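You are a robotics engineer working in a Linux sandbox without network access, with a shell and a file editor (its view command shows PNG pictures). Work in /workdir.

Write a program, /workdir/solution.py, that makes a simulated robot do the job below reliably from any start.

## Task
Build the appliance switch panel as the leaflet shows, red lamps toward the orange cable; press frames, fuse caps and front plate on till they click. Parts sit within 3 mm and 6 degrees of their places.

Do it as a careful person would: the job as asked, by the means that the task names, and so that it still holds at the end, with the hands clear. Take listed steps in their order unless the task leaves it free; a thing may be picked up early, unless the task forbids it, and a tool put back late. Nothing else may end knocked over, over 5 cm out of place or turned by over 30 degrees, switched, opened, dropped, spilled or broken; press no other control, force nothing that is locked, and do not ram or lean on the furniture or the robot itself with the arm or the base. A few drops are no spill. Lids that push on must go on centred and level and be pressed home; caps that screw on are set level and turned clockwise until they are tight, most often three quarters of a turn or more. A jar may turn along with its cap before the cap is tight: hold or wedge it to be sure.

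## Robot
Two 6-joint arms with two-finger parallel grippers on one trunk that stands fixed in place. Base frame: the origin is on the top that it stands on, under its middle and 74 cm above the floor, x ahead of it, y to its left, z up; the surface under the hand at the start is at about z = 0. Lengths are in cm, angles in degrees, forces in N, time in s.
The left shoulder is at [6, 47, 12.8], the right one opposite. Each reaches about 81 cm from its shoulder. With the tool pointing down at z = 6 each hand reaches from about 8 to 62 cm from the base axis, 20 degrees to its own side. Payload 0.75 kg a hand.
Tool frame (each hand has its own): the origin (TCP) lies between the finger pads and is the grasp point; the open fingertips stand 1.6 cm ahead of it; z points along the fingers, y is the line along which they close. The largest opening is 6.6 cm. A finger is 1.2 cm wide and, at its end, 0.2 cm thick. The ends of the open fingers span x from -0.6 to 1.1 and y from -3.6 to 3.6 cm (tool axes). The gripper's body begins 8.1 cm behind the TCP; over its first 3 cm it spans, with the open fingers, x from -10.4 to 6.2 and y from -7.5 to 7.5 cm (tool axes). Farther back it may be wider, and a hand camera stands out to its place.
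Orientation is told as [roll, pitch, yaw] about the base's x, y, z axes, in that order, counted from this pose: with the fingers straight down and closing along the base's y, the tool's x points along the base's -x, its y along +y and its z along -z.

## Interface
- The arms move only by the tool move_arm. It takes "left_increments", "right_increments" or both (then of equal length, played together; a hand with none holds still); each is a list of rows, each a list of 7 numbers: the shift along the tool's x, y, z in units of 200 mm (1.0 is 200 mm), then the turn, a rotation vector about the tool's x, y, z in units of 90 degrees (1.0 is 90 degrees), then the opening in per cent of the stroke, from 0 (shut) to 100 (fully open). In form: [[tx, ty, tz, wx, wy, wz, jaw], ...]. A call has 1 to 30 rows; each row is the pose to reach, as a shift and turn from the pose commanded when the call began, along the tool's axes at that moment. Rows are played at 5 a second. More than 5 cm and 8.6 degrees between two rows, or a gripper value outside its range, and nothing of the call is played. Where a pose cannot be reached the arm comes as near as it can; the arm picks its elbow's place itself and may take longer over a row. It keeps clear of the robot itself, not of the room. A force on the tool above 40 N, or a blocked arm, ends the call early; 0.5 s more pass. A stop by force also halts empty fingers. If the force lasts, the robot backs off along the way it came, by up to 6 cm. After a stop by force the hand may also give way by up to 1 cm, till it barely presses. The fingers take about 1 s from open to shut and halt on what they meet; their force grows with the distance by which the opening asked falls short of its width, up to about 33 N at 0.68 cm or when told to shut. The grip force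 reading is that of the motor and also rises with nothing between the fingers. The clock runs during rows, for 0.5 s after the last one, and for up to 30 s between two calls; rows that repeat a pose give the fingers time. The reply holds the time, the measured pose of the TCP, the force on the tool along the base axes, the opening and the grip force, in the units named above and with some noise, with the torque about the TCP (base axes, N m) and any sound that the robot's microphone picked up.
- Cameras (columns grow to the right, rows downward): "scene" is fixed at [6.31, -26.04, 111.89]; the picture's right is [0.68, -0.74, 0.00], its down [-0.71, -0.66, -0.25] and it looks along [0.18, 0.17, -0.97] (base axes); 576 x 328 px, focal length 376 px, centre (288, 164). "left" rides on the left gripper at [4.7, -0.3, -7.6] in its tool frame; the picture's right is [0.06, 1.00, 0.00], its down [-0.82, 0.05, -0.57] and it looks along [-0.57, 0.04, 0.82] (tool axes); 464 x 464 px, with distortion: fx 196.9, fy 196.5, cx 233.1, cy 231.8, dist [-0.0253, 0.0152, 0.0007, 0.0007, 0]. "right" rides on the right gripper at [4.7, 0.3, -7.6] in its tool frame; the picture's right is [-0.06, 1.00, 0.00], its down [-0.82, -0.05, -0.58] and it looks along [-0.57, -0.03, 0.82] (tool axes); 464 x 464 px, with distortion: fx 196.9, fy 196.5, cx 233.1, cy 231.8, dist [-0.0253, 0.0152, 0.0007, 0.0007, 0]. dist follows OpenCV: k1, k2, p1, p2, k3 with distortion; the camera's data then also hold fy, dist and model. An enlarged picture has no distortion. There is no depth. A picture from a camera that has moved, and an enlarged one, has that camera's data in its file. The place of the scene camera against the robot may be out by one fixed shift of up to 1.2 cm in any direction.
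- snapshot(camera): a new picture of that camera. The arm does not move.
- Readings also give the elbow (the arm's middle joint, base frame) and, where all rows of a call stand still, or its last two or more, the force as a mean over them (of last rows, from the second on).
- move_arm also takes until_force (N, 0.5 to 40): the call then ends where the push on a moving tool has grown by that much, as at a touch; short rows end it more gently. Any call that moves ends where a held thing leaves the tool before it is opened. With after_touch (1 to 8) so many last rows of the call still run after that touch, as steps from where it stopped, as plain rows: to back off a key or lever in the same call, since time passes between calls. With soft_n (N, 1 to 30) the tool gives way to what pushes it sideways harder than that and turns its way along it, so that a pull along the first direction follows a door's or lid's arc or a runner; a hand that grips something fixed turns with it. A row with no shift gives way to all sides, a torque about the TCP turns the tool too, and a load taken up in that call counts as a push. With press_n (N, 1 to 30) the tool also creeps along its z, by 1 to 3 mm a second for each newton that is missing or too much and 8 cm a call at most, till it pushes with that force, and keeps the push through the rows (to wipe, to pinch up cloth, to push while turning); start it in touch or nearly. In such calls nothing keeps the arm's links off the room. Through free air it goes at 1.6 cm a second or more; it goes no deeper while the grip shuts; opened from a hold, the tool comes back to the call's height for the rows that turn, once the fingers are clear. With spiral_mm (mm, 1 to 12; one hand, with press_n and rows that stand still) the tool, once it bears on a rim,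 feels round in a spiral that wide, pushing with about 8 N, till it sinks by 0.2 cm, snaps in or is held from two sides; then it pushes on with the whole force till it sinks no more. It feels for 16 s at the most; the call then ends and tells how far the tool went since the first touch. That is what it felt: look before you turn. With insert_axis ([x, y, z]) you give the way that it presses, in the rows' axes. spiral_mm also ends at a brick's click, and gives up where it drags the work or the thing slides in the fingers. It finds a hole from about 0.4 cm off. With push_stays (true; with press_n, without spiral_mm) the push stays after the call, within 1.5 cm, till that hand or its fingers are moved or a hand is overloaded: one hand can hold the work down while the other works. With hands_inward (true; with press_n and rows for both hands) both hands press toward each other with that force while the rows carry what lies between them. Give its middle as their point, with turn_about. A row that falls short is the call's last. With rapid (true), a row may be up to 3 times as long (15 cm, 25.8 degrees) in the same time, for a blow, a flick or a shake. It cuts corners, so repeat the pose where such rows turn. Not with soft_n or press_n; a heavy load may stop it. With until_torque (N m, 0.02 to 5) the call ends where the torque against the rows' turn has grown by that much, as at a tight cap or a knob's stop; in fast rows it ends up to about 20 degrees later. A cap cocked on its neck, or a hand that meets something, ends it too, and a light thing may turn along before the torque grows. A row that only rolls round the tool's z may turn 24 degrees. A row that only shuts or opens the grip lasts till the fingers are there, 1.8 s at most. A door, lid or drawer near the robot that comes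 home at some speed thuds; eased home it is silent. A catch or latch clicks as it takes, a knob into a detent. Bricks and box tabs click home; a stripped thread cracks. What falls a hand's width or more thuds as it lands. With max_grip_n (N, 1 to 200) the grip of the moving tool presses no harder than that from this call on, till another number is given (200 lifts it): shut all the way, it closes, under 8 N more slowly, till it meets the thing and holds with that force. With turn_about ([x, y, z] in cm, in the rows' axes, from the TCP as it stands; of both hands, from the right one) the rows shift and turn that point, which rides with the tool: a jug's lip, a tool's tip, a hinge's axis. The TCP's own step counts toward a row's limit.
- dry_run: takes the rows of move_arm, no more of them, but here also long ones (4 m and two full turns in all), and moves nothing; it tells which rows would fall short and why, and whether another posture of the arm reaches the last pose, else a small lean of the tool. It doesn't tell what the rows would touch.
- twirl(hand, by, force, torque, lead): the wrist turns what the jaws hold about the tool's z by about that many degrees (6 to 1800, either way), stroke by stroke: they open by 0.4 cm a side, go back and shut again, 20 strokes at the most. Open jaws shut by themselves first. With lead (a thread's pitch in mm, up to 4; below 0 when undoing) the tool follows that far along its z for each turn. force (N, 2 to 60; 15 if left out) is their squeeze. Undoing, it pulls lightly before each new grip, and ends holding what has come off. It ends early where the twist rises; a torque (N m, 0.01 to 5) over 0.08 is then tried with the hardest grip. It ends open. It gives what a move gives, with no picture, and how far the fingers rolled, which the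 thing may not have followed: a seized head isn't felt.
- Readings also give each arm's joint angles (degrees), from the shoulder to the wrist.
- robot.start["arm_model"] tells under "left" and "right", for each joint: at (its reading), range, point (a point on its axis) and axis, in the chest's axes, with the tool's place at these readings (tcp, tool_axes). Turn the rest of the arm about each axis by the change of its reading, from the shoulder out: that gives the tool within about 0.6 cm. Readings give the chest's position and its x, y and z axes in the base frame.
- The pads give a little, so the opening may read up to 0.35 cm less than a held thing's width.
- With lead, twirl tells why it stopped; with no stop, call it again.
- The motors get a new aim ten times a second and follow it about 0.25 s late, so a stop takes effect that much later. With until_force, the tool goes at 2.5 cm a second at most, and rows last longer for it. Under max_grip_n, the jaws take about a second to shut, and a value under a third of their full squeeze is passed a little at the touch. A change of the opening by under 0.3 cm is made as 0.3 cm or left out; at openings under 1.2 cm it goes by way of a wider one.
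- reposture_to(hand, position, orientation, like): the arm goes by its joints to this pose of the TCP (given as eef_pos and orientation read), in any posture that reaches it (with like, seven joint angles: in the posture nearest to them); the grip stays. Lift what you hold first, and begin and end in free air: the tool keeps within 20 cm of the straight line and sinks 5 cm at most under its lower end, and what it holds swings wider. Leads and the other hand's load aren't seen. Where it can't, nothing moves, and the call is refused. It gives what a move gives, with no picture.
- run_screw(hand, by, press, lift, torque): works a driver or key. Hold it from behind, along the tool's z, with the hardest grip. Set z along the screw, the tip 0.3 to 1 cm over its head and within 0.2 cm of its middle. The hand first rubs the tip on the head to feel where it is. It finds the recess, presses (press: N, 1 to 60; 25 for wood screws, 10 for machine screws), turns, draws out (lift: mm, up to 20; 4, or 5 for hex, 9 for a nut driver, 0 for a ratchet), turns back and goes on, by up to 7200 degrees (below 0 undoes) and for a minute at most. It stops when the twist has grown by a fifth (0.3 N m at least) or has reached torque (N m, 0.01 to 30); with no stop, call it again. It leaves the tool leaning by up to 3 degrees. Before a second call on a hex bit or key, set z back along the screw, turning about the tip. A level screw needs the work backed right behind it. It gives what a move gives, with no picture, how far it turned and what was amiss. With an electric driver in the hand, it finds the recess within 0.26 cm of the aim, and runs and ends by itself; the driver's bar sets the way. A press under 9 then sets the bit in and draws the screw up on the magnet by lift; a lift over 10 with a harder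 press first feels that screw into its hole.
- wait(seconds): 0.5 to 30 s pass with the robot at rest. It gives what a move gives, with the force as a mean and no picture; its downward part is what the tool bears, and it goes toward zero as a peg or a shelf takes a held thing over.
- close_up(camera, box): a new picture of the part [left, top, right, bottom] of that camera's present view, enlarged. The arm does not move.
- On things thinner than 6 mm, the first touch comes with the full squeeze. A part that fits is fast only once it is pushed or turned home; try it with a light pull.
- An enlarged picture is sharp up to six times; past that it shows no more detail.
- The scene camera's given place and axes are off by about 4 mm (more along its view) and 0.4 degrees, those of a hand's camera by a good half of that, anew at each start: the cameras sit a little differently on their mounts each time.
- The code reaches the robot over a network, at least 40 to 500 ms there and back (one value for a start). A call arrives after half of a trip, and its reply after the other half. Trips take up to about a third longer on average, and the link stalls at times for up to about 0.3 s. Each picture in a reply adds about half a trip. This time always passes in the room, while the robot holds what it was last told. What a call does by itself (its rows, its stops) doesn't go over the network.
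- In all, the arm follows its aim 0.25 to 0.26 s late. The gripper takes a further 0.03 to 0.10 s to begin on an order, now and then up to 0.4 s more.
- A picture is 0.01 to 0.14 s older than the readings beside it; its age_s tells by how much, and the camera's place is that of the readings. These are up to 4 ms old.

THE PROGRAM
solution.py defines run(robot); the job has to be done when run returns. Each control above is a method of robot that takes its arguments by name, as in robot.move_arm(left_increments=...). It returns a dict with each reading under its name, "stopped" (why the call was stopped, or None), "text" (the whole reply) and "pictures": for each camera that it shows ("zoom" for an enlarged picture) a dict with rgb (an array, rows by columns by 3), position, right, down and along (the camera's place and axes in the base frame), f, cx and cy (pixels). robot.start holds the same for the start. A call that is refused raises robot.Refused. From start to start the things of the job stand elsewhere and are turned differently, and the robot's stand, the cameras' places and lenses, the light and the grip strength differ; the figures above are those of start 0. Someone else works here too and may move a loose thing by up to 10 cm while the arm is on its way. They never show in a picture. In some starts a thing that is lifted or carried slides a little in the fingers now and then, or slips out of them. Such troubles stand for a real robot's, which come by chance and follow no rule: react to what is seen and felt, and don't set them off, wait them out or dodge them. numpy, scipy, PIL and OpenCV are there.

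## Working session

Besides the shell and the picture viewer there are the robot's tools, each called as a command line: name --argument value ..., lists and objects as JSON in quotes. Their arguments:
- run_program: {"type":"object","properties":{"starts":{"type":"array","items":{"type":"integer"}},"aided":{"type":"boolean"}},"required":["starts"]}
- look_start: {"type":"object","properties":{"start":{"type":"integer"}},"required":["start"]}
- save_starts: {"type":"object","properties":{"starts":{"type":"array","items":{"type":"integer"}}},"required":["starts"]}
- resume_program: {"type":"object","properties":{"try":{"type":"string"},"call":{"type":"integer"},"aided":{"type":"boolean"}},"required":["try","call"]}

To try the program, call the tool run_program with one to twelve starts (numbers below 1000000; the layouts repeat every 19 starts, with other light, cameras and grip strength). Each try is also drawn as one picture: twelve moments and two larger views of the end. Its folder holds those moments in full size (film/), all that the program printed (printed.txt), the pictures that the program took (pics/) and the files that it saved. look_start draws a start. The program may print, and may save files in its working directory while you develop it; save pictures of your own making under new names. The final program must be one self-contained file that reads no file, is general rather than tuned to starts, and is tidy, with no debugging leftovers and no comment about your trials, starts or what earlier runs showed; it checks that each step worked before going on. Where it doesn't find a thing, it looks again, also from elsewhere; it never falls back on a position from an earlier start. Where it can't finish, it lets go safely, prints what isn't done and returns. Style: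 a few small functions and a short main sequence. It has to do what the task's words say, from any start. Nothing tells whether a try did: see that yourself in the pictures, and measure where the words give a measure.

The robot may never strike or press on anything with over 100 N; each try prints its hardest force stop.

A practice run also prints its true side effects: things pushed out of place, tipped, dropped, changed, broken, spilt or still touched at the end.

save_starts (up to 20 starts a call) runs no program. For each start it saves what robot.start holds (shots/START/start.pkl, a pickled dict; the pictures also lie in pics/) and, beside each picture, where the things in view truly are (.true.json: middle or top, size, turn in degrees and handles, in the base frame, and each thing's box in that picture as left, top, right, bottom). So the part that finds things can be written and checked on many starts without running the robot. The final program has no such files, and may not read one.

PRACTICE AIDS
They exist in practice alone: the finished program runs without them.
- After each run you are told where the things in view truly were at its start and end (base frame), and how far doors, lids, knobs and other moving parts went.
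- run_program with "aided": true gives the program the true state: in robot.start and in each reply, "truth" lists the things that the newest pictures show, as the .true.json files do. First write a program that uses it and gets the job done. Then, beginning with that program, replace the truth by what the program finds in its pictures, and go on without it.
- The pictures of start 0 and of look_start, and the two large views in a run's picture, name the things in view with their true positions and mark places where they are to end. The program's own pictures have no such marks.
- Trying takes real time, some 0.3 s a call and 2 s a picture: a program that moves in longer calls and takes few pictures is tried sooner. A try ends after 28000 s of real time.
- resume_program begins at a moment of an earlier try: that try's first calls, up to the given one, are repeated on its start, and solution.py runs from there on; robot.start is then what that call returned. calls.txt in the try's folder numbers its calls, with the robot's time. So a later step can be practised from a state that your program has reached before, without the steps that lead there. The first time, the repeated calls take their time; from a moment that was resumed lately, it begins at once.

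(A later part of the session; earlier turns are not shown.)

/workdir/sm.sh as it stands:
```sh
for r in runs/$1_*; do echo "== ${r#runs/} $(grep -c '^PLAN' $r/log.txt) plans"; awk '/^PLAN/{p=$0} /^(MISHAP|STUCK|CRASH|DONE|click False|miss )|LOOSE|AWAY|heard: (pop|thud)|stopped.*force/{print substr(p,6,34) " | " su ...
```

```bash
cd /workdir; python3 clips.py 061 | cut -c1-200; sh sm.sh 061 | grep -v "AWAY\|LOOSE" | cut -c1-170
```

```text
128 3.81 right -12 s0.23 | down 0.04,0.28,F3 | down 0.05,0.27,F5 | down 0.12,0.34,F5 | down 0.12,0.27,F1 | down 0.10,0.03,F3 P18:-0.07/0.05F18 F P15:-0.11/0.09F20*
128 1.27 right -12 s0.13 | down 0.03,0.29,F4 | down 0.00,0.08,F3 P18:-0.05/0.05F19 F P36:0.05/0.28F2 P24:-0.15/0.06F27*
128 -1.27 right -6 s0.11 | down 0.09,0.34,F4 | down 0.07,0.11,F3 P15:-0.14/0.03F18* T
128 -3.81 right -6 s0.19 | down 0.01,0.36,F5 | down 0.21,0.35,F5 | down 0.12,0.10,F3 P12:-0.10/0.02F15* T
130 3.81 right -12 s0.23 | down 0.08,0.31,F5 | down 0.06,0.05,F2 P18:-0.04/0.04F22 T
130 1.27 right -12 s0.11 | down 0.06,0.29,F6 | down 0.03,0.12,F0 P12:-0.12/0.04F13* T
130 -1.27 right -6 s0.22 | down 0.07,0.22,F4 | down 0.19,-0.01,F2 P18:-0.10/0.06F18* T
130 -3.81 right -6 s0.15 | down 0.04,0.24,F-0 | down 0.06,0.05,F2 P9:-0.13/0.01F13* T
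131 3.81 right 0 s0.21 | down 0.16,-0.13,F0 P12:-0.10/0.03F18* T
131 1.27 right 0 s0.12 | down 0.03,0.23,F4 | down 0.07,0.29,F4 | down 0.07,-0.01,F11 P9:-0.10/0.06F14* T
131 -1.27 right 0 s0.15 | down 0.08,-0.04,F3 P6:0.00/0.00F17* T
131 -3.81 right 0 s0.26 | down 0.10,-0.12,F2 P9:-0.14/0.02F18* T
132 3.81 right 0 s0.25 | down 0.01,0.30,F2 | down 0.11,0.35,F4 | down 0.10,0.36,F5 | down 0.02,0.36,F1 | down 0.08,0.35,F3 | down 0.20,0.08,F4 P18:-0.13/0.04F22* T
132 1.27 right 0 s0.25 | down 0.07,0.29,F5 | down 0.04,0.31,F1 | down 0.22,0.35,F4 | down 0.02,0.31,F14 | down 0.13,0.31,F4 MISHAP it does not lie in its seat
132 1.27 right 0 s0.15 | down 0.21,0.32,F4 | down 0.07,0.34,F4 | down 0.11,0.36,F4 | down 0.12,0.06,F4 P15:-0.13/0.03F20* T
132 -1.27 right 0 s0.23 | down 0.09,-0.05,F1 P18:-0.24/0.18F19 F MISHAP it does not lie in its seat
133 3.81 right 0 s0.23 | down 0.20,0.18,F1 | down 0.17,0.23,F3 | down 0.09,0.22,F4 | down 0.04,0.24,F2 P15:-0.13/0.04F21*
133 1.27 right 0 s0.22 | down 0.08,0.07,F0 P12:-0.13/0.02F15* T
133 -1.27 right 0 s0.26 | down 0.16,0.29,F4 | down 0.06,0.09,F2 P9:-0.11/0.02F14* T
133 -3.81 right 0 s0.25 | down 0.05,0.28,F4 | down 0.08,0.06,F-0 P18:-0.11/0.04F22* T
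134 3.81 right -12 s0.13 | down 0.12,0.07,F3 P18:-0.11/0.01F22* T
134 1.27 right -6 s0.29 | down 0.12,0.10,F0 P18:-0.12/0.10F20 F P12:-0.12/0.06F14*
134 -1.27 right -6 s0.21 | down 0.01,0.35,F5 | down 0.19,0.18,F3 | down 0.02,0.37,F2 | down 0.06,0.39,F0 | down 0.08,0.12,F3 P15:-0.15/0.01F17* T
134 -3.81 right 0 s0.16 | down 0.02,0.28,F5 | down 0.02,0.09,F3 P9:-0.12/0.05F16* T
135 3.81 right -12 s0.14 | down 0.10,0.16,F2 | down 0.17,0.34,F2 | down 0.10,0.09,F3 P12:-0.09/0.02F16* T
135 1.27 right -6 s0.27 | down 0.08,0.23,F3 | down 0.05,0.25,F1 | down 0.05,0.23,F4 | down 0.05,0.25,F5 P6:0.00/0.00F12*
135 -1.27 right -6 s0.25 | down 0.11,0.30,F3 | down 0.08,0.08,F3 P9:-0.09/0.02F12* T
135 -3.81 right -6 s0.1 | down 0.04,0.26,F5 | down 0.15,-0.02,F11 P12:-0.09/0.05F19* T
136 3.81 right -12 s0.22 | down 0.12,0.33,F1 | down 0.10,0.10,F2 P18:-0.12/0.04F18* T
136 1.27 right -12 s0.17 | down 0.09,0.07,F1 P18:-0.21/0.17F21 F P12:-0.12/0.04F18*
136 -1.27 right -6 s0.22 | down 0.08,0.21,F3 | down 0.11,0.02,F3 P15:-0.10/0.04F21* T
136 -3.81 right -6 s0.15 | down 0.13,0.23,F3 | down 0.03,0.01,F2 P18:-0.11/0.02F18* T
137 3.81 left -18 s0.12 | down 0.03,0.03,F0 P12:-0.12/0.04F15* T
137 1.27 right -18 s0.15 | down 0.07,0.30,F4 | down 0.17,0.31,F5 | down 0.12,0.23,F1 | down 0.06,0.05,F3 P9:-0.07/0.04F11* T
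137 -1.27 right -12 s0.27 | down 0.01,0.28,F6 | down 0.07,0.10,F2 P12:-0.10/0.02F20* T
137 -3.81 right -12 s0.12 | down 0.15,0.17,F3 | down 0.06,0.10,F1 P18:-0.04/0.01F21 F
138 3.81 left -12 s0.17 | down 0.06,0.17,F1 | down 0.03,0.04,F0 P12:-0.13/0.02F14* T
138 1.27 right -18 s0.17 | down 0.02,-0.01,F3 P18:-0.11/0.07F20* T
138 -1.27 right -12 s0.12 | down 0.05,0.10,F3 P15:-0.16/0.04F20* T
138 -3.81 right -6 s0.16 | down 0.14,0.02,F2 P9:-0.08/0.00F9* T
139 3.81 left -12 s0.22 | down 0.23,0.43,F4 | down 0.14,0.42,F5 | down 0.17,0.36,F4 | down 0.15,0.53,F5 | down 0.08,0.16,F3 P9:-0.10/0.06F12*
139 1.27 right -18 s0.2 | down 0.13,0.27,F2 | down 0.05,0.36,F3 | down 0.07,0.28,F4 | down 0.13,0.06,F3 P12:-0.11/0.07F14* T
139 -1.27 right -12 s0.26 | down 0.07,0.32,F4 | down 0.10,0.30,F1 | down 0.15,0.05,F4 P6:0.00/0.00F11* T
139 -3.81 right -6 s0.13 | down 0.11,0.05,F1 P12:-0.13/0.02F18* T
== 061_start128 20 plans
cap at x -3, y 1.27 in the box [ 2 | [680] move_arm 864.4 | stops so far: 1, the hardest at 40 N / stopped in row 2 (right hand): the force on the tool passed its limit a
cap at x -3, y 1.27 in the box [ 2 | click False [-0.29 -0.25 0.16]
plate at x 0, y 0 in the box [ 45. | DONE
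== 061_start129 7 plans
frame at x 3, y 0 in the box [36.2 | MISHAP it slipped out of the fingers
frame at x 3, y 0 in the box [45.0 | MISHAP it does not go in
frame at x 3, y 0 in the box [45.2 | MISHAP it does not go in
frame at x 3, y 0 in the box [45.1 | MISHAP it does not go in
frame at x 3, y 0 in the box [45.2 | MISHAP it does not go in
frame at x 3, y 0 in the box [45.2 | [700] move_arm 1329.2 | stops so far: 1, the hardest at 42 N / stopped in row 2 (left hand): the force on the tool passed its limit a
frame at x 3, y 0 in the box [45.2 | click False [ 0.03 -0.01 0.44]
frame at x 3, y 0 in the box [45.2 | [726] move_arm 1362.5 | stops so far: 2, the hardest at 42 N / stopped in row 2 (left hand): the force on the tool passed its limit a
frame at x 3, y 0 in the box [45.2 | click False [ 0.01 -0.05 0.45]
frame at x 3, y 0 in the box [45.2 | [749] move_arm 1392.3 | stops so far: 3, the hardest at 42 N / stopped in row 2 (left hand): the force on the tool passed its limit a
frame at x 3, y 0 in the box [45.2 | click False [0.06 0.02 0.4 ]
frame at x 3, y 0 in the box [45.2 | [772] move_arm 1422.0 | stops so far: 4, the hardest at 42 N / stopped in row 2 (left hand): the force on the tool passed its limit a
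frame at x 3, y 0 in the box [45.2 | click False [ 0.09 -0.01 0.4 ]
frame at x 3, y 0 in the box [45.2 | MISHAP it does not click
frame at x 3, y 0 in the box [35.5 | MISHAP it is not where it was seen
frame at x 3, y 0 in the box [35.5 | STUCK frame at x 3, y 0 in the box no part for it could be found and reached
== 061_start130 22 plans
blue switch at x 3, y 3.81 in the | MISHAP it is not where it was seen
plate at x 0, y 0 in the box [ 45. | DONE
== 061_start131 21 plans
plate at x 0, y 0 in the box [ 45. | DONE
== 061_start132 21 plans
cap at x -3, y 1.27 in the box [ 2 | MISHAP it does not lie in its seat
cap at x -3, y -1.27 in the box [ | MISHAP it does not lie in its seat
cap at x -3, y -1.27 in the box [ | STUCK cap at x -3, y -1.27 in the box no part for it could be found and reached
== 061_start133 22 plans
black switch at x 3, y -1.27 in th | MISHAP it is not where it was seen
plate at x 0, y 0 in the box [ 45. | DONE
== 061_start134 21 plans
fuse module at x -3, y -3.81 in th | MISHAP it is not where it was seen
plate at x 0, y 0 in the box [ 45. | DONE
== 061_start135 21 plans
plate at x 0, y 0 in the box [ 45. | DONE
== 061_start136 20 plans
plate at x 0, y 0 in the box [ 45. | DONE
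== 061_start137 23 plans
green switch at x 3, y 1.27 in the | MISHAP it is not where it was seen
plate at x 0, y 0 in the box [ 45. | DONE
== 061_start138 20 plans
plate at x 0, y 0 in the box [ 45. | DONE
== 061_start139 21 plans
plate at x 0, y 0 in the box [ 45. | DONE
```

View /workdir/runs/061_start129/film.png

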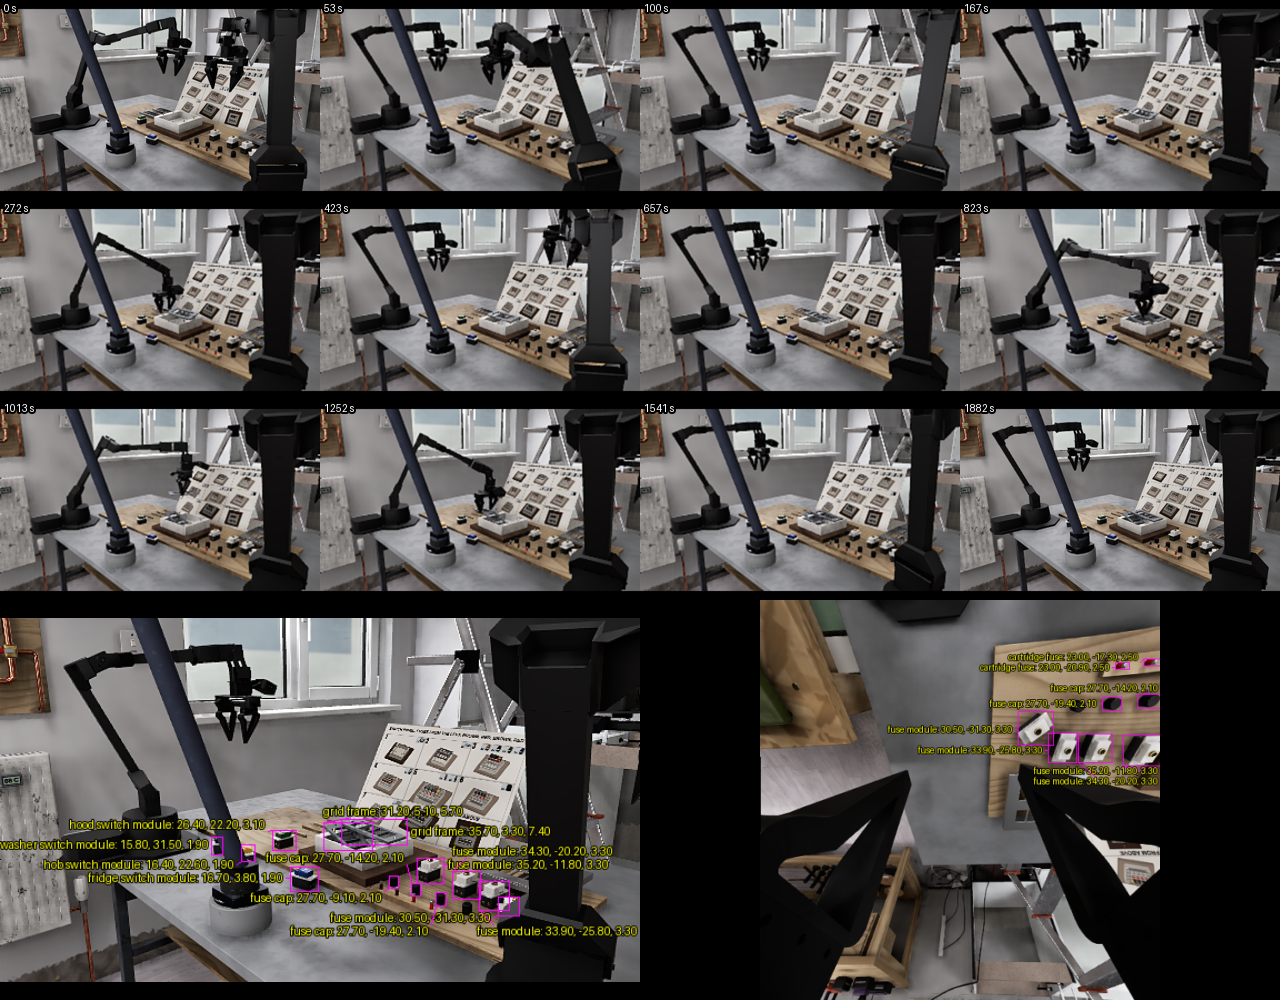

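```bash
cd /workdir && f(){ grep -v "^recognise\|   truth\|^scan\|^shut\|^held\|^panel" | sed 's/np.float64//g; s/  */ /g' | cut -c1-150; }; grep -A45 "PLAN cap at x -3, y -3.81" runs/061_start137/log.txt | f | head -24; echo; grep -A30 "PLAN cap at x -3, y -1.27" runs/061_start132/log.txt | f | head -20; echo; grep -A60 "PLAN cap at x -3, y 1.27" runs/061_start128/log.txt | f | sed -n 8,42p; grep -h "heard" runs/06*/all.txt runs/052*/all.txt | grep -o 'heard: [a-z, ]*' | sort | uniq -c
```

```text
PLAN cap at x -3, y -3.81 in the box [ 27.95 -24.98 2.05] right -12 1.56 0.0 1.36 True [-3. -3.81 2.08]
stress 0.12
over [ 0.03 0.06 1.73 0.14 -0.5 0.29] [2.3 6.4 0.1]
peck [-0.05 0. 0.72] [-1.6 -4.8 -0.8]
down [0.1 0.11 0.17] [3. 8.2 3. ]
over [-0. 0. 1.64 -0.25 -0.14 0.04] [ 1.8 3.7 -0.3]
peck [0.06 0.15 0.8 ] [-1.3 -1.5 1.6]
down [0.06 0.02 0.1 ] [4.1 7.7 0.8]
 press 6 [31.68 2.09 8.82] [1.5 2.9 8. ] False
 press 9 [31.69 2.08 8.79] [ 1.4 1. 12.2] False
 press 12 [31.69 2.08 8.78] [ 2.7 5.9 17.9] False
 press 15 [31.68 2.08 8.79] [-1.3 -1.5 17.4] False
 press 18 [31.67 2.08 8.78] [ 1.1 0.1 21. ] False
clip False [-1. -2.5 -0.4]
 [704] move_arm 962.7 | heard: snap
saved s18 at call 708 t 965.9 cpu 102
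PLAN plate at x 0, y 0 in the box [ 45.81 -27.82 3.81] right -24 2.6 0.0 3.34 True [0. 0. 0.]
over [-0.03 0.01 2.99 -0.09 0.05 0.06] [ 4. 6.4 -0.4]
over [-0.02 -0.09 1.79 -0.83 0.07 0.06] [-0.5 0.3 -4. ]
cover [0.05 0.12 1.54 0.58 0.2 0.13] [ 5.7 10.6 -1.1]
seated plate 0.77 [ 0.01 0.04 -0.05 0.28 -0.3 0.37] 0.75 [ 0.02 0.05 -0.05 0.27 -0.18 0.37] #224
touch [ 0. -0.01 0.02] [-3.2 -4.2 1.9]
 press 6 [34.71 5.71 8.11] [ 0.2 -0.2 9.2] False
 press 9 [34.71 5.74 8.11] [ 1.2 2.6 13.2] False

PLAN cap at x -3, y -1.27 in the box [ 26.65 -39.72 2.08] right 0 1.56 0.0 0.79 True [-3. -1.27 2.08]
stress 0.23
over [-0. 0.05 1.69 -0.28 -0.12 0.13] [3.5 5.4 0.7]
peck [-0.06 -0.01 0.53] [-0.7 -0.9 1.4]
down [-0.03 -0.09 -0.05] [4.6 5.9 1.4]
 press 6 [ 29.51 -10.44 8.67] [ 3.3 3.7 13.8] False
 press 9 [ 29.51 -10.45 8.65] [ 1.9 3.9 17.1] False
 press 12 [ 29.47 -10.48 8.63] [ 1.4 3.1 16.5] False
 press 15 [ 29.47 -10.51 8.6 ] [ 0.4 0.9 18.3] False
 press 18 [ 29.5 -10.62 8.43] [-0.7 -2.4 19.3] False
clip False [-1.7 -3.1 -0.8]
seated cap 0.1 [ 0.12 0.04 -0.05 -0.31 -0.11 -0.11] 0.21 [ 0.63 0.73 0.94 -2.15 -4.37 -1.16] AWAY #250
seated cap 0.08 [-0.07 -0.08 0.04 0.16 -0.5 -0.3 ] 0.36 [ 0.33 0.75 -0.45 -1.98 -0.22 -3.66] AWAY #252
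seated cap 0.13 [-0.04 0.14 -0.03 -0.54 -0.19 -0.25] 0.36 [ 0.2 0.55 -0.37 -1.15 -0.32 -3.26] AWAY #254
MISHAP it does not lie in its seat

down [-0. -0. 0.08] [4.5 9.4 3.2]
 press 6 [30.53 2.16 8.74] [0.7 0.4 8.5] False
 press 9 [30.54 2.2 8.74] [ 1.4 3.5 13.9] False
 press 12 [30.52 2.2 8.73] [ 2.8 5.7 16.8] False
 press 15 [30.51 2.19 8.72] [ 0.6 2.9 16.2] False
 press 18 [30.48 2.16 8.69] [ 0.2 0.9 19.4] False
clip False [0.8 0.9 1. ]
seated cap 0.73 [-0.09 0.03 0.01 0.19 -0.07 -0.9 ] 0.72 [-0.1 0.03 -0.03 0.06 -0.74 -2.56] #192
touch [ 0.02 -0. 0.43] [0. 0.3 1.5]
 press 6 [30.51 2.1 10.49] [ 1.8 3.3 12.5] False
 press 9 [30.48 2. 10.47] [ 1.3 2.7 14.8] False
 press 12 [30.47 1.99 10.46] [ 0.7 3.3 18.6] False
 press 15 [30.45 1.96 10.46] [ 0.9 1.1 21.5] False
 press 18 [30.47 1.88 10.45] [ 0.4 -0.6 22.1] False
 press 21 [30.43 1.89 10.44] [ 2.9 6.6 28. ] False
 press 24 [30.43 1.92 10.42] [ 3.1 3.9 29.3] False
 press 27 [30.39 1.88 10.42] [ 0.4 1. 30.4] False
 press 30 [30.39 1.88 10.41] [ 2.2 -0.2 32.4] False
 press 33 [30.38 1.88 10.41] [ 0.5 0.5 34. ] False
 [680] move_arm 864.4 | stops so far: 1, the hardest at 40 N / stopped in row 2 (right hand): the force on the tool passed its limit at 40 N (the read
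 press 36 [30.26 1.97 10.54] [0.4 2.1 2.1] False
click False [-0.29 -0.25 0.16]
seated cap 0.72 [-0.09 0.03 -0.08 0.03 0.4 -0.23] 0.74 [-0.08 0.02 -0.03 0.42 0.85 -2.81] #194
touch [-0.1 0.01 0.13] [-2.3 -2.5 2. ]
 press 6 [30.42 2.09 10.49] [-2. -3. 8.5] False
 press 9 [30.39 2.03 10.48] [-1.7 -3. 10.1] False
 press 12 [30.38 2.03 10.43] [ 1.3 3.3 18.6] False
 press 15 [30.37 2.02 10.42] [-1.3 -2.5 17.4] False
 press 18 [30.36 2. 10.42] [-1.9 -3.1 19. ] False
 press 21 [30.36 2.01 10.41] [ 1.7 3.2 25.9] False
 [695] move_arm 879.6 | heard: snap / stops so far: 1, the hardest at 40 N
 press 24 [30.38 2.04 10.34] [ 1.5 2.5 27. ] True
click True [-0.1 -0.09 0.04]
saved s16 at call 698 t 881.7 cpu 82
PLAN cap at x -3, y -1.27 in the box [ 27.88 -24.64 1.94] right -6 1.56 0.0 0.99 True [-3. -1.27 2.08]
    150 heard: snap
      1 heard: thud
```

```bash
cd /workdir; ls; wc -l src/*; cat src/i_job.py
```

```text
__pycache__
build.py
calls.py
caps.py
chain.py
clips.py
dev.py
dims.py
dn.py
drift.py
exp.py
fake.py
final.py
flow.py
harness.py
held.py
hook.py
hook_stress.txt
hook_stress2.txt
hyp.py
hyp2.py
hyp3.py
hyp4.py
hyp5.py
mg.py
mont.py
nv.py
old
pics
pk.py
pm.py
pr.py
raw.py
rb.py
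resume.txt
runs
shots
slides.py
sm.sh
solution.py
src
start0
stiff.py
truth.pkl
truth_all.txt
   94 src/a_geom.py
   58 src/b_models.py
  205 src/c_vision.py
  227 src/d_arm.py
  153 src/e_spot.py
  245 src/f_world.py
   68 src/g_grips.py
  104 src/h_plan.py
  339 src/i_job.py
   28 src/j_main.py
 1521 total
# ---------------------------------------------------------------- handling the parts

class Load:
    """A part between the fingers, its pose in the tool's frame, and where it was taken from."""

    def __init__(self, world, hand, part, grip):
        x, _, z = apply(inv(hand.pose) @ part.pose @ grip.pose, TIP) - TIP
        self.hand, self.part, self.grip, self.pose = hand, part, grip, shift(x, 0, z) @ inv(grip.pose)
        self.world, self.origin, self.origin_kind = world, part.pose, part.kind
        self.measure(fresh=True)
        part.kind = KINDS[part.kind.family]

    def measure(self, fresh=False):
        """Sees where the part is in the fingers. One picture cannot tell how far off a small part is, so its height
        is trusted while it still stands where it was gripped, and later it is taken to slide down or to swing."""
        hand, kind, pose = self.hand, self.part.kind, self.hand.pose @ self.pose
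        picture = hand.look(apply(pose, kind.middle), max(1.1 * kind.radius + 0.4, 2.5))
        pads = hand.pose @ shift(*TIP) @ turn(y=np.degrees(np.arctan2(-hand.pose[2, 0], -hand.pose[2, 2])))
        shape, small, thin = moved(kind.shape, inv(pads) @ pose), kind.period == 1, kind.family == "fuse"
        others = hand.fingers() + (self.world.scene([self.part]) if kind.name in MODULES and not fresh else [])

        def fitted(play, swing, reaches, starts=(0,)):
            return max((Fit([picture], shape, pads @ turn(y=start), others, (*play, .4, swing, .4), reach,
                            3 if thin else 5) for start in starts for reach in reaches), key=lambda fit: fit.share)

        if fresh:
            fit = fitted((.05, .05, .005), 0.3, [0]) if thin else fitted((.15, .05, .005), 0.1, [0.3])
        elif thin:
            fit = fitted((.005, .05, .15), 5, [0.4], (0, -8, 8))
        else:
            fit = fitted((.005, .05, .3), 1 if kind.large else 0.1, [0, 0.8])
        firm = fit
        if kind.large or not fresh:
            starts = (0,) if fit.share > (0.5 if thin else 0.33) else (0, -15, 15, -30, 30, -45, 45)
            loose = fitted((.005, .05, .3) if small else (.6, .1, .6), 8, [0.8], starts)
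            plain = kind.large or thin or abs(untwist(inv(pads) @ loose.pose)[4]) > 7
            fit = loose if plain and loose.share > fit.share + (0.25 if kind.name == "cap" else 0.15) else fit
        self.pose = inv(hand.pose) @ fit.pose @ inv(pads) @ pose
        note("held", round(firm.share, 2), untwist(inv(pads) @ firm.pose), round(fit.share, 2), untwist(inv(pads) @ fit.pose), "LOOSE" * (fit is not firm), picture=picture, found=hand.pose @ self.pose, kind=kind.name, fingers=(hand.opening, hand.pose), before=pose)

    def tool_for(self, pose, height=0.0):
        return shift(z=height) @ pose @ inv(self.pose)

    def above(self, pose):
        return (self.hand.pose @ self.pose)[2, 3] - pose[2, 3]


def fuse_colour(picture, part):
    """Red or brown, by the hue of the fuse's body on the side toward the camera."""
    toward = apply(inv(part.pose), picture.pose[:3, 3])[:2]
    spots = [(*0.3 * toward / norm(toward), z) for z in np.linspace(1.4, 1.85, 7)]
    red, green, _ = np.median(picture.colours(picture.project(apply(part.pose, spots)), 2.0), 0) + 0.03
    note("colour", red / green)
    return "red" if red > 2.6 * green else "brown"


def look_again(world, hand, part, margin, least):
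    """Looks for a part within a margin of its place, and gives that place up if too little of it is seen there."""
    pose, quality, picture = world.recognise(hand, part.kind, part.pose, [part], margin)
    if quality < least:
        world.lose(part, part.middle)
        raise Mishap("it is not where it was seen")
    return pose, quality, picture


def approach(world, hand, part, grip, seat):
    """Puts the open fingers round a part, looking twice on the way; says whether the plan for it still holds."""
    hand.jaw = grip.opening
    hand.travel(grip.round(part, 5))
    pose, _, picture = look_again(world, hand, part, 1.0, 0.45)
    change, part.pose = untwist(inv(part.pose) @ pose), pose
    if seat.colour:
        part.colour = fuse_colour(picture, part)
    if norm(change[:3]) > 1.5 or norm(change[3:]) > 12 or not seat.fits(part):
        return False
    hand.settle(grip.round(part, 1.6), within=0.2)
    pose, quality, _ = look_again(world, hand, part, 0.3, 0.1)
    if quality > 0.5:
        change, part.pose = untwist(inv(part.pose) @ pose), pose
        if norm(change[:3]) > 0.6:
            raise Mishap("it has moved")
    hand.settle(grip.round(part))
    if norm(hand.miss(grip.round(part))) > 0.5:
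        note("miss", hand.miss(grip.round(part)))
        raise Mishap("the fingers do not get round it")
    return True


def nudge(hand, part, grip):
    """Draws a part from aside to the middle of the fingers, and leaves it there to be gripped straight."""
    hand.set_jaw(0)
    hand.set_jaw(grip.width + 1.4)
    part.pose = grip.round(part) @ inv(grip.pose)
    hand.rise(4)


def lift(world, hand, part, grip):
    hand.set_jaw(0)
    note("shut", hand.opening, hand.miss(part.pose @ grip.pose))
    if abs(hand.opening - grip.width + 0.1) > 0.35:
        hand.set_jaw(grip.opening)
        raise Mishap("the fingers did not close on it")
    hand.load = Load(world, hand, part, grip)
    hand.rise(3)
    hand.load.measure()


def let_go(hand, play):
    load, hand.load = hand.load, None
    load.part.pose = hand.pose @ load.pose
    hand.set_jaw(load.grip.width + play)
    hand.rise(4)


def set_down(hand, pose):
    load = hand.load
    hand.travel(load.tool_for(pose, 2.5))
    load.measure()
    hand.settle(load.tool_for(pose, 1.5), load.pose[:3, 3], 0.15)
    hand.follow(hand.line(load.tool_for(pose, -0.15)))
    let_go(hand, 1.2)
    load.part.pose = pose


def aim_at(world, hand, target, height, within):
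    """Brings the held part to a height over its seat, after a new look at both."""
    load = hand.load
    load.measure()
    world.track_box(hand)
    if not world.box_seen:
        raise Mishap("the box is not where it was")
    pose = world.box.pose @ target
    hand.settle(load.tool_for(pose, height), load.pose[:3, 3], within, 6)
    note("over", untwist(inv(pose) @ hand.pose @ load.pose), force(hand))
    return pose


def lower(world, hand, seat, target):
    """Aims the held part and lowers it a little way into its seat, and all the way if it has not caught there."""
    load, within = hand.load, 0.06 if seat.kind.period == 1 else 0.08
    pose, foot = aim_at(world, hand, target, seat.entry + 0.3, within), load.pose[:3, 3]
    hand.follow([hand.trim(load.tool_for(pose, seat.entry - 0.6), foot, FINE_JOINTS)])
    note("peck", hand.miss(load.tool_for(pose), foot), force(hand))
    if load.above(pose) < seat.entry - 0.3:
        hand.follow(hand.line(load.tool_for(pose, seat.drop - 0.15)))
        note("down", hand.miss(load.tool_for(pose), foot), force(hand))
    return pose


def draw_out(hand, seat, pose):
    hand.rise(seat.entry + 1.2 - hand.load.above(pose))
    hand.renew_aim()


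def enter(world, hand, seat, target):
    """Lowers the held part into its seat, feeling for the way in if it catches. As that may swing a fuse in the
    fingers, a fuse is first lifted and aimed anew a few times."""
    load, thin = hand.load, seat.kind.name == "fuse"
    for feel in [False] * 4 * thin + [True] * 3:
        pose = lower(world, hand, seat, target)
        caught = feel and load.above(pose) > seat.drop + 0.33
        if caught:
            hand.feel_in(0.25 if thin else 0.4)
            note("felt", hand.miss(load.tool_for(pose), load.pose[:3, 3]), force(hand))
            world.track_box(hand)
        if caught or thin:
            load.measure()
        off = untwist(inv(world.box.pose @ target) @ hand.pose @ load.pose)
        note("seen", off)
        if hand.clicked or (off[2] < seat.drop + (0.6 if thin else 0.4) and norm(off[:2]) < 0.45 and
                            norm(off[3:5]) < 12):
            return
        draw_out(hand, seat, pose)
    raise Mishap("it does not go in")


def clip(world, hand, seat, target):
    """Lowers a cap over its fuse, anew while it catches on the holder's rim, and presses it as hard as the grip
    bears: a cap that falls into its seat may spring off, and one that is forced on the rim jams."""
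    load = hand.load
    for bearable in (0, 0, 0, 0.25, 0.35, 0.5):
        pose = lower(world, hand, seat, target)
        if load.above(pose) < 0.16:
            hand.press(load.pose[:3, 3], 18)
            note("clip", hand.clicked, force(hand))
            return
        if hand.clicked or load.above(pose) < bearable:
            return
        draw_out(hand, seat, pose)
    raise Mishap("it does not go in")


def cover(world, hand, seat, target):
    """Lowers the plate over the caps, as far as the fingers in its windows allow."""
    aim_at(world, hand, target, seat.entry + 0.3, 0.08)
    pose, load = aim_at(world, hand, target, seat.drop + 0.3, 0.06), hand.load
    hand.settle(load.tool_for(pose, seat.drop), load.pose[:3, 3], 0.06)
    note("cover", untwist(inv(pose) @ hand.pose @ load.pose), force(hand))


def locate(world, hand, part, target):
    """Looks for a part at its seat and round it; returns how well it was seen and how far it is from the seat."""
    world.track_box(hand, [part])
    pose, others = world.box.pose @ target, world.scene([part]) + hand.fingers()
    picture = hand.look(apply(pose, part.kind.middle), 1.1 * part.kind.radius + 0.8)
    home, away = (Fit([picture], part.kind.shape, pose, others, spread, reach)
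                  for spread, reach in (((.1, .1, .1, 1.5, 1.5, 1.5), 0.2), ((.6, .6, .8, 6, 6, 6), 1.5)))
    fit = away if away.share > home.share + 0.08 else home
    part.pose = fit.pose
    note("seated", part.kind.name, home.share, untwist(inv(pose) @ home.pose), away.share, untwist(inv(pose) @ away.pose), "AWAY" * (fit is away), picture=picture, found=fit.pose, kind=part.kind.name, fingers=(hand.opening, hand.pose))
    note("   truth", apply(pose, part.kind.middle), truth(hand, apply(pose, part.kind.middle), 2))
    off = untwist(inv(pose) @ fit.pose)
    return fit.share, norm(off[:2]) < 0.35 and off[2] < 0.5 and norm(off[3:5]) < 6


def lies_in(world, hand, part, target):
    """Whether a part lies in its seat; where the first look leaves doubt, it is looked at from elsewhere."""
    share, near = locate(world, hand, part, target)
    for yaw in (0, -60 * hand.side):
        if near and share > (0.25 if part.kind.name == "frame" else 0.45):
            return True
        hand.travel(hand.viewpoint(part.middle, 20, yaw, 20))
        share, near = locate(world, hand, part, target)
    if share < 0.4:
        world.lose(part, part.middle)
    return near and share >= 0.4


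def press_home(hand, seat, pose, grip):
    """Presses on the middle of a part with the lowest corner of the fingertips."""
    tilt = grip.tilt or -6
    corner = np.array([0.819 if tilt < 0 else -0.256, 0, 1.6])
    tool = pose @ shift(z=seat.kind.corners[:, 2].max()) @ turn(z=grip.yaw) @ turn(y=tilt) @ DOWN @ shift(*-corner)
    hand.set_jaw(seat.spread)
    if norm(hand.miss(tool, corner)[:2]) > 2.5:
        hand.travel(shift(z=3) @ tool)
    hand.settle(shift(z=0.6) @ tool, corner)
    hand.follow([hand.trim(tool, corner, FINE_JOINTS)])
    note("touch", hand.miss(tool, corner), force(hand))
    hand.press(corner, 42)
    note("click", hand.clicked, hand.miss(tool, corner))
    hand.rise(4)


def install(world, hand, seat, target):
    """Carries the held part to its seat, puts it in, and presses it home if it has to click."""
    part, grip, hand.clicked = hand.load.part, hand.load.grip, False
    hand.travel(hand.load.tool_for(world.box.pose @ target, seat.entry + 1.2))
    {"plate": cover, "cap": clip}.get(seat.kind.name, enter)(world, hand, seat, target)
    let_go(hand, 0.3 if seat.drop > 1 else 0.7)
    hand.renew_aim()
    for _ in range(4):
        if seat.spread is not None and hand.clicked:
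            world.track_box(hand, [part])
            break
        if not lies_in(world, hand, part, target):
            raise Mishap("it does not lie in its seat")
        if seat.spread is None:
            break
        press_home(hand, seat, world.box.pose @ target, grip)
    else:
        raise Mishap("it does not click")
    part.pose, part.seated = world.box.pose @ target, True


def free_hand(world):
    """Lifts the busy hand clear after a mishap and puts back what it still holds."""
    hand, load = world.busy, world.busy.load
    if load and hand.empty():
        hand.load = None
        world.lose(load.part, hand.pose[:3, 3])
    hand.rise(3)
    hand.renew_aim()
    if hand.load:
        set_down(hand, load.origin)
        load.part.kind = load.origin_kind


def choose(world, seat):
    """The nearest part for a seat that a hand can take, and the move to make with it."""
    for sure in (None, 0.52, 0.45):
        if sure:
            world.failures.clear()
            world.survey(sure)
            for part in world.parts:
                part.colour = None
                if seat.fits(part) and part.kind.name in MODULES:
                    world.inspect(part)
        for part in sorted(filter(seat.fits, world.parts), key=lambda part: norm(part.middle - world.box.middle)):
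            if move := Planner(world, part).best(seat):
                return part, move
    raise Stuck("no part for it could be found and reached")


def carry(world, seat):
    """Makes one move with a part for a seat; says whether the seat is filled by it."""
    part, move = choose(world, seat)
    hand = world.use(move.hand)
    note("PLAN", seat.name, part.middle, move.hand.name, move.grip.tilt, move.grip.width, move.grip.aside, move.cost, move.final, move.target[:3, 3])
    world.failures.append((part.kind, part.middle, hand, move.grip))
    ready = approach(world, hand, part, move.grip, seat)
    if ready and move.grip.aside:
        nudge(hand, part, move.grip)
    elif ready:
        lift(world, hand, part, move.grip)
        if move.final:
            install(world, hand, seat, move.target)
        else:
            set_down(hand, move.target)
    world.failures.pop()
    return part.seated


def fill(world, seat):
    """Brings a fitting part to a seat, and starts afresh after each mishap."""
    troubled = False
    for _ in range(14):
        try:
            if troubled:
                free_hand(world)
                if not world.box_seen:
                    world.find_box()
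                world.survey()
                troubled = False
            if carry(world, seat):
                return
        except Mishap as mishap:
            note("MISHAP", mishap)
            troubled = True
    raise Stuck("it failed too often")


SWITCHES, FUSES = ("blue", "green", "black", "yellow"), ("brown", "red", "brown", "red")
LEAFLET = ([Seat("frame", (x, 0, 0), 0.92, spread=4.7) for x in (3, -3)] +
           [Seat(colour + " switch", (3, y, -1.55), 2.15) for colour, y in zip(SWITCHES, SLOTS)] +
           [Seat("fuse module", (-3, y, -1.55), 2.15) for y in SLOTS] +
           [Seat("fuse", (-3, y, 0.9), 1.63, 0.2, colour=colour) for colour, y in zip(FUSES, SLOTS)] +
           [Seat("cap", (-3, y, 2.08), 1.35, spread=0) for y in SLOTS] +
           [Seat("plate", (0, 0, 0), 2.8, 1.5, spread=0)])
```

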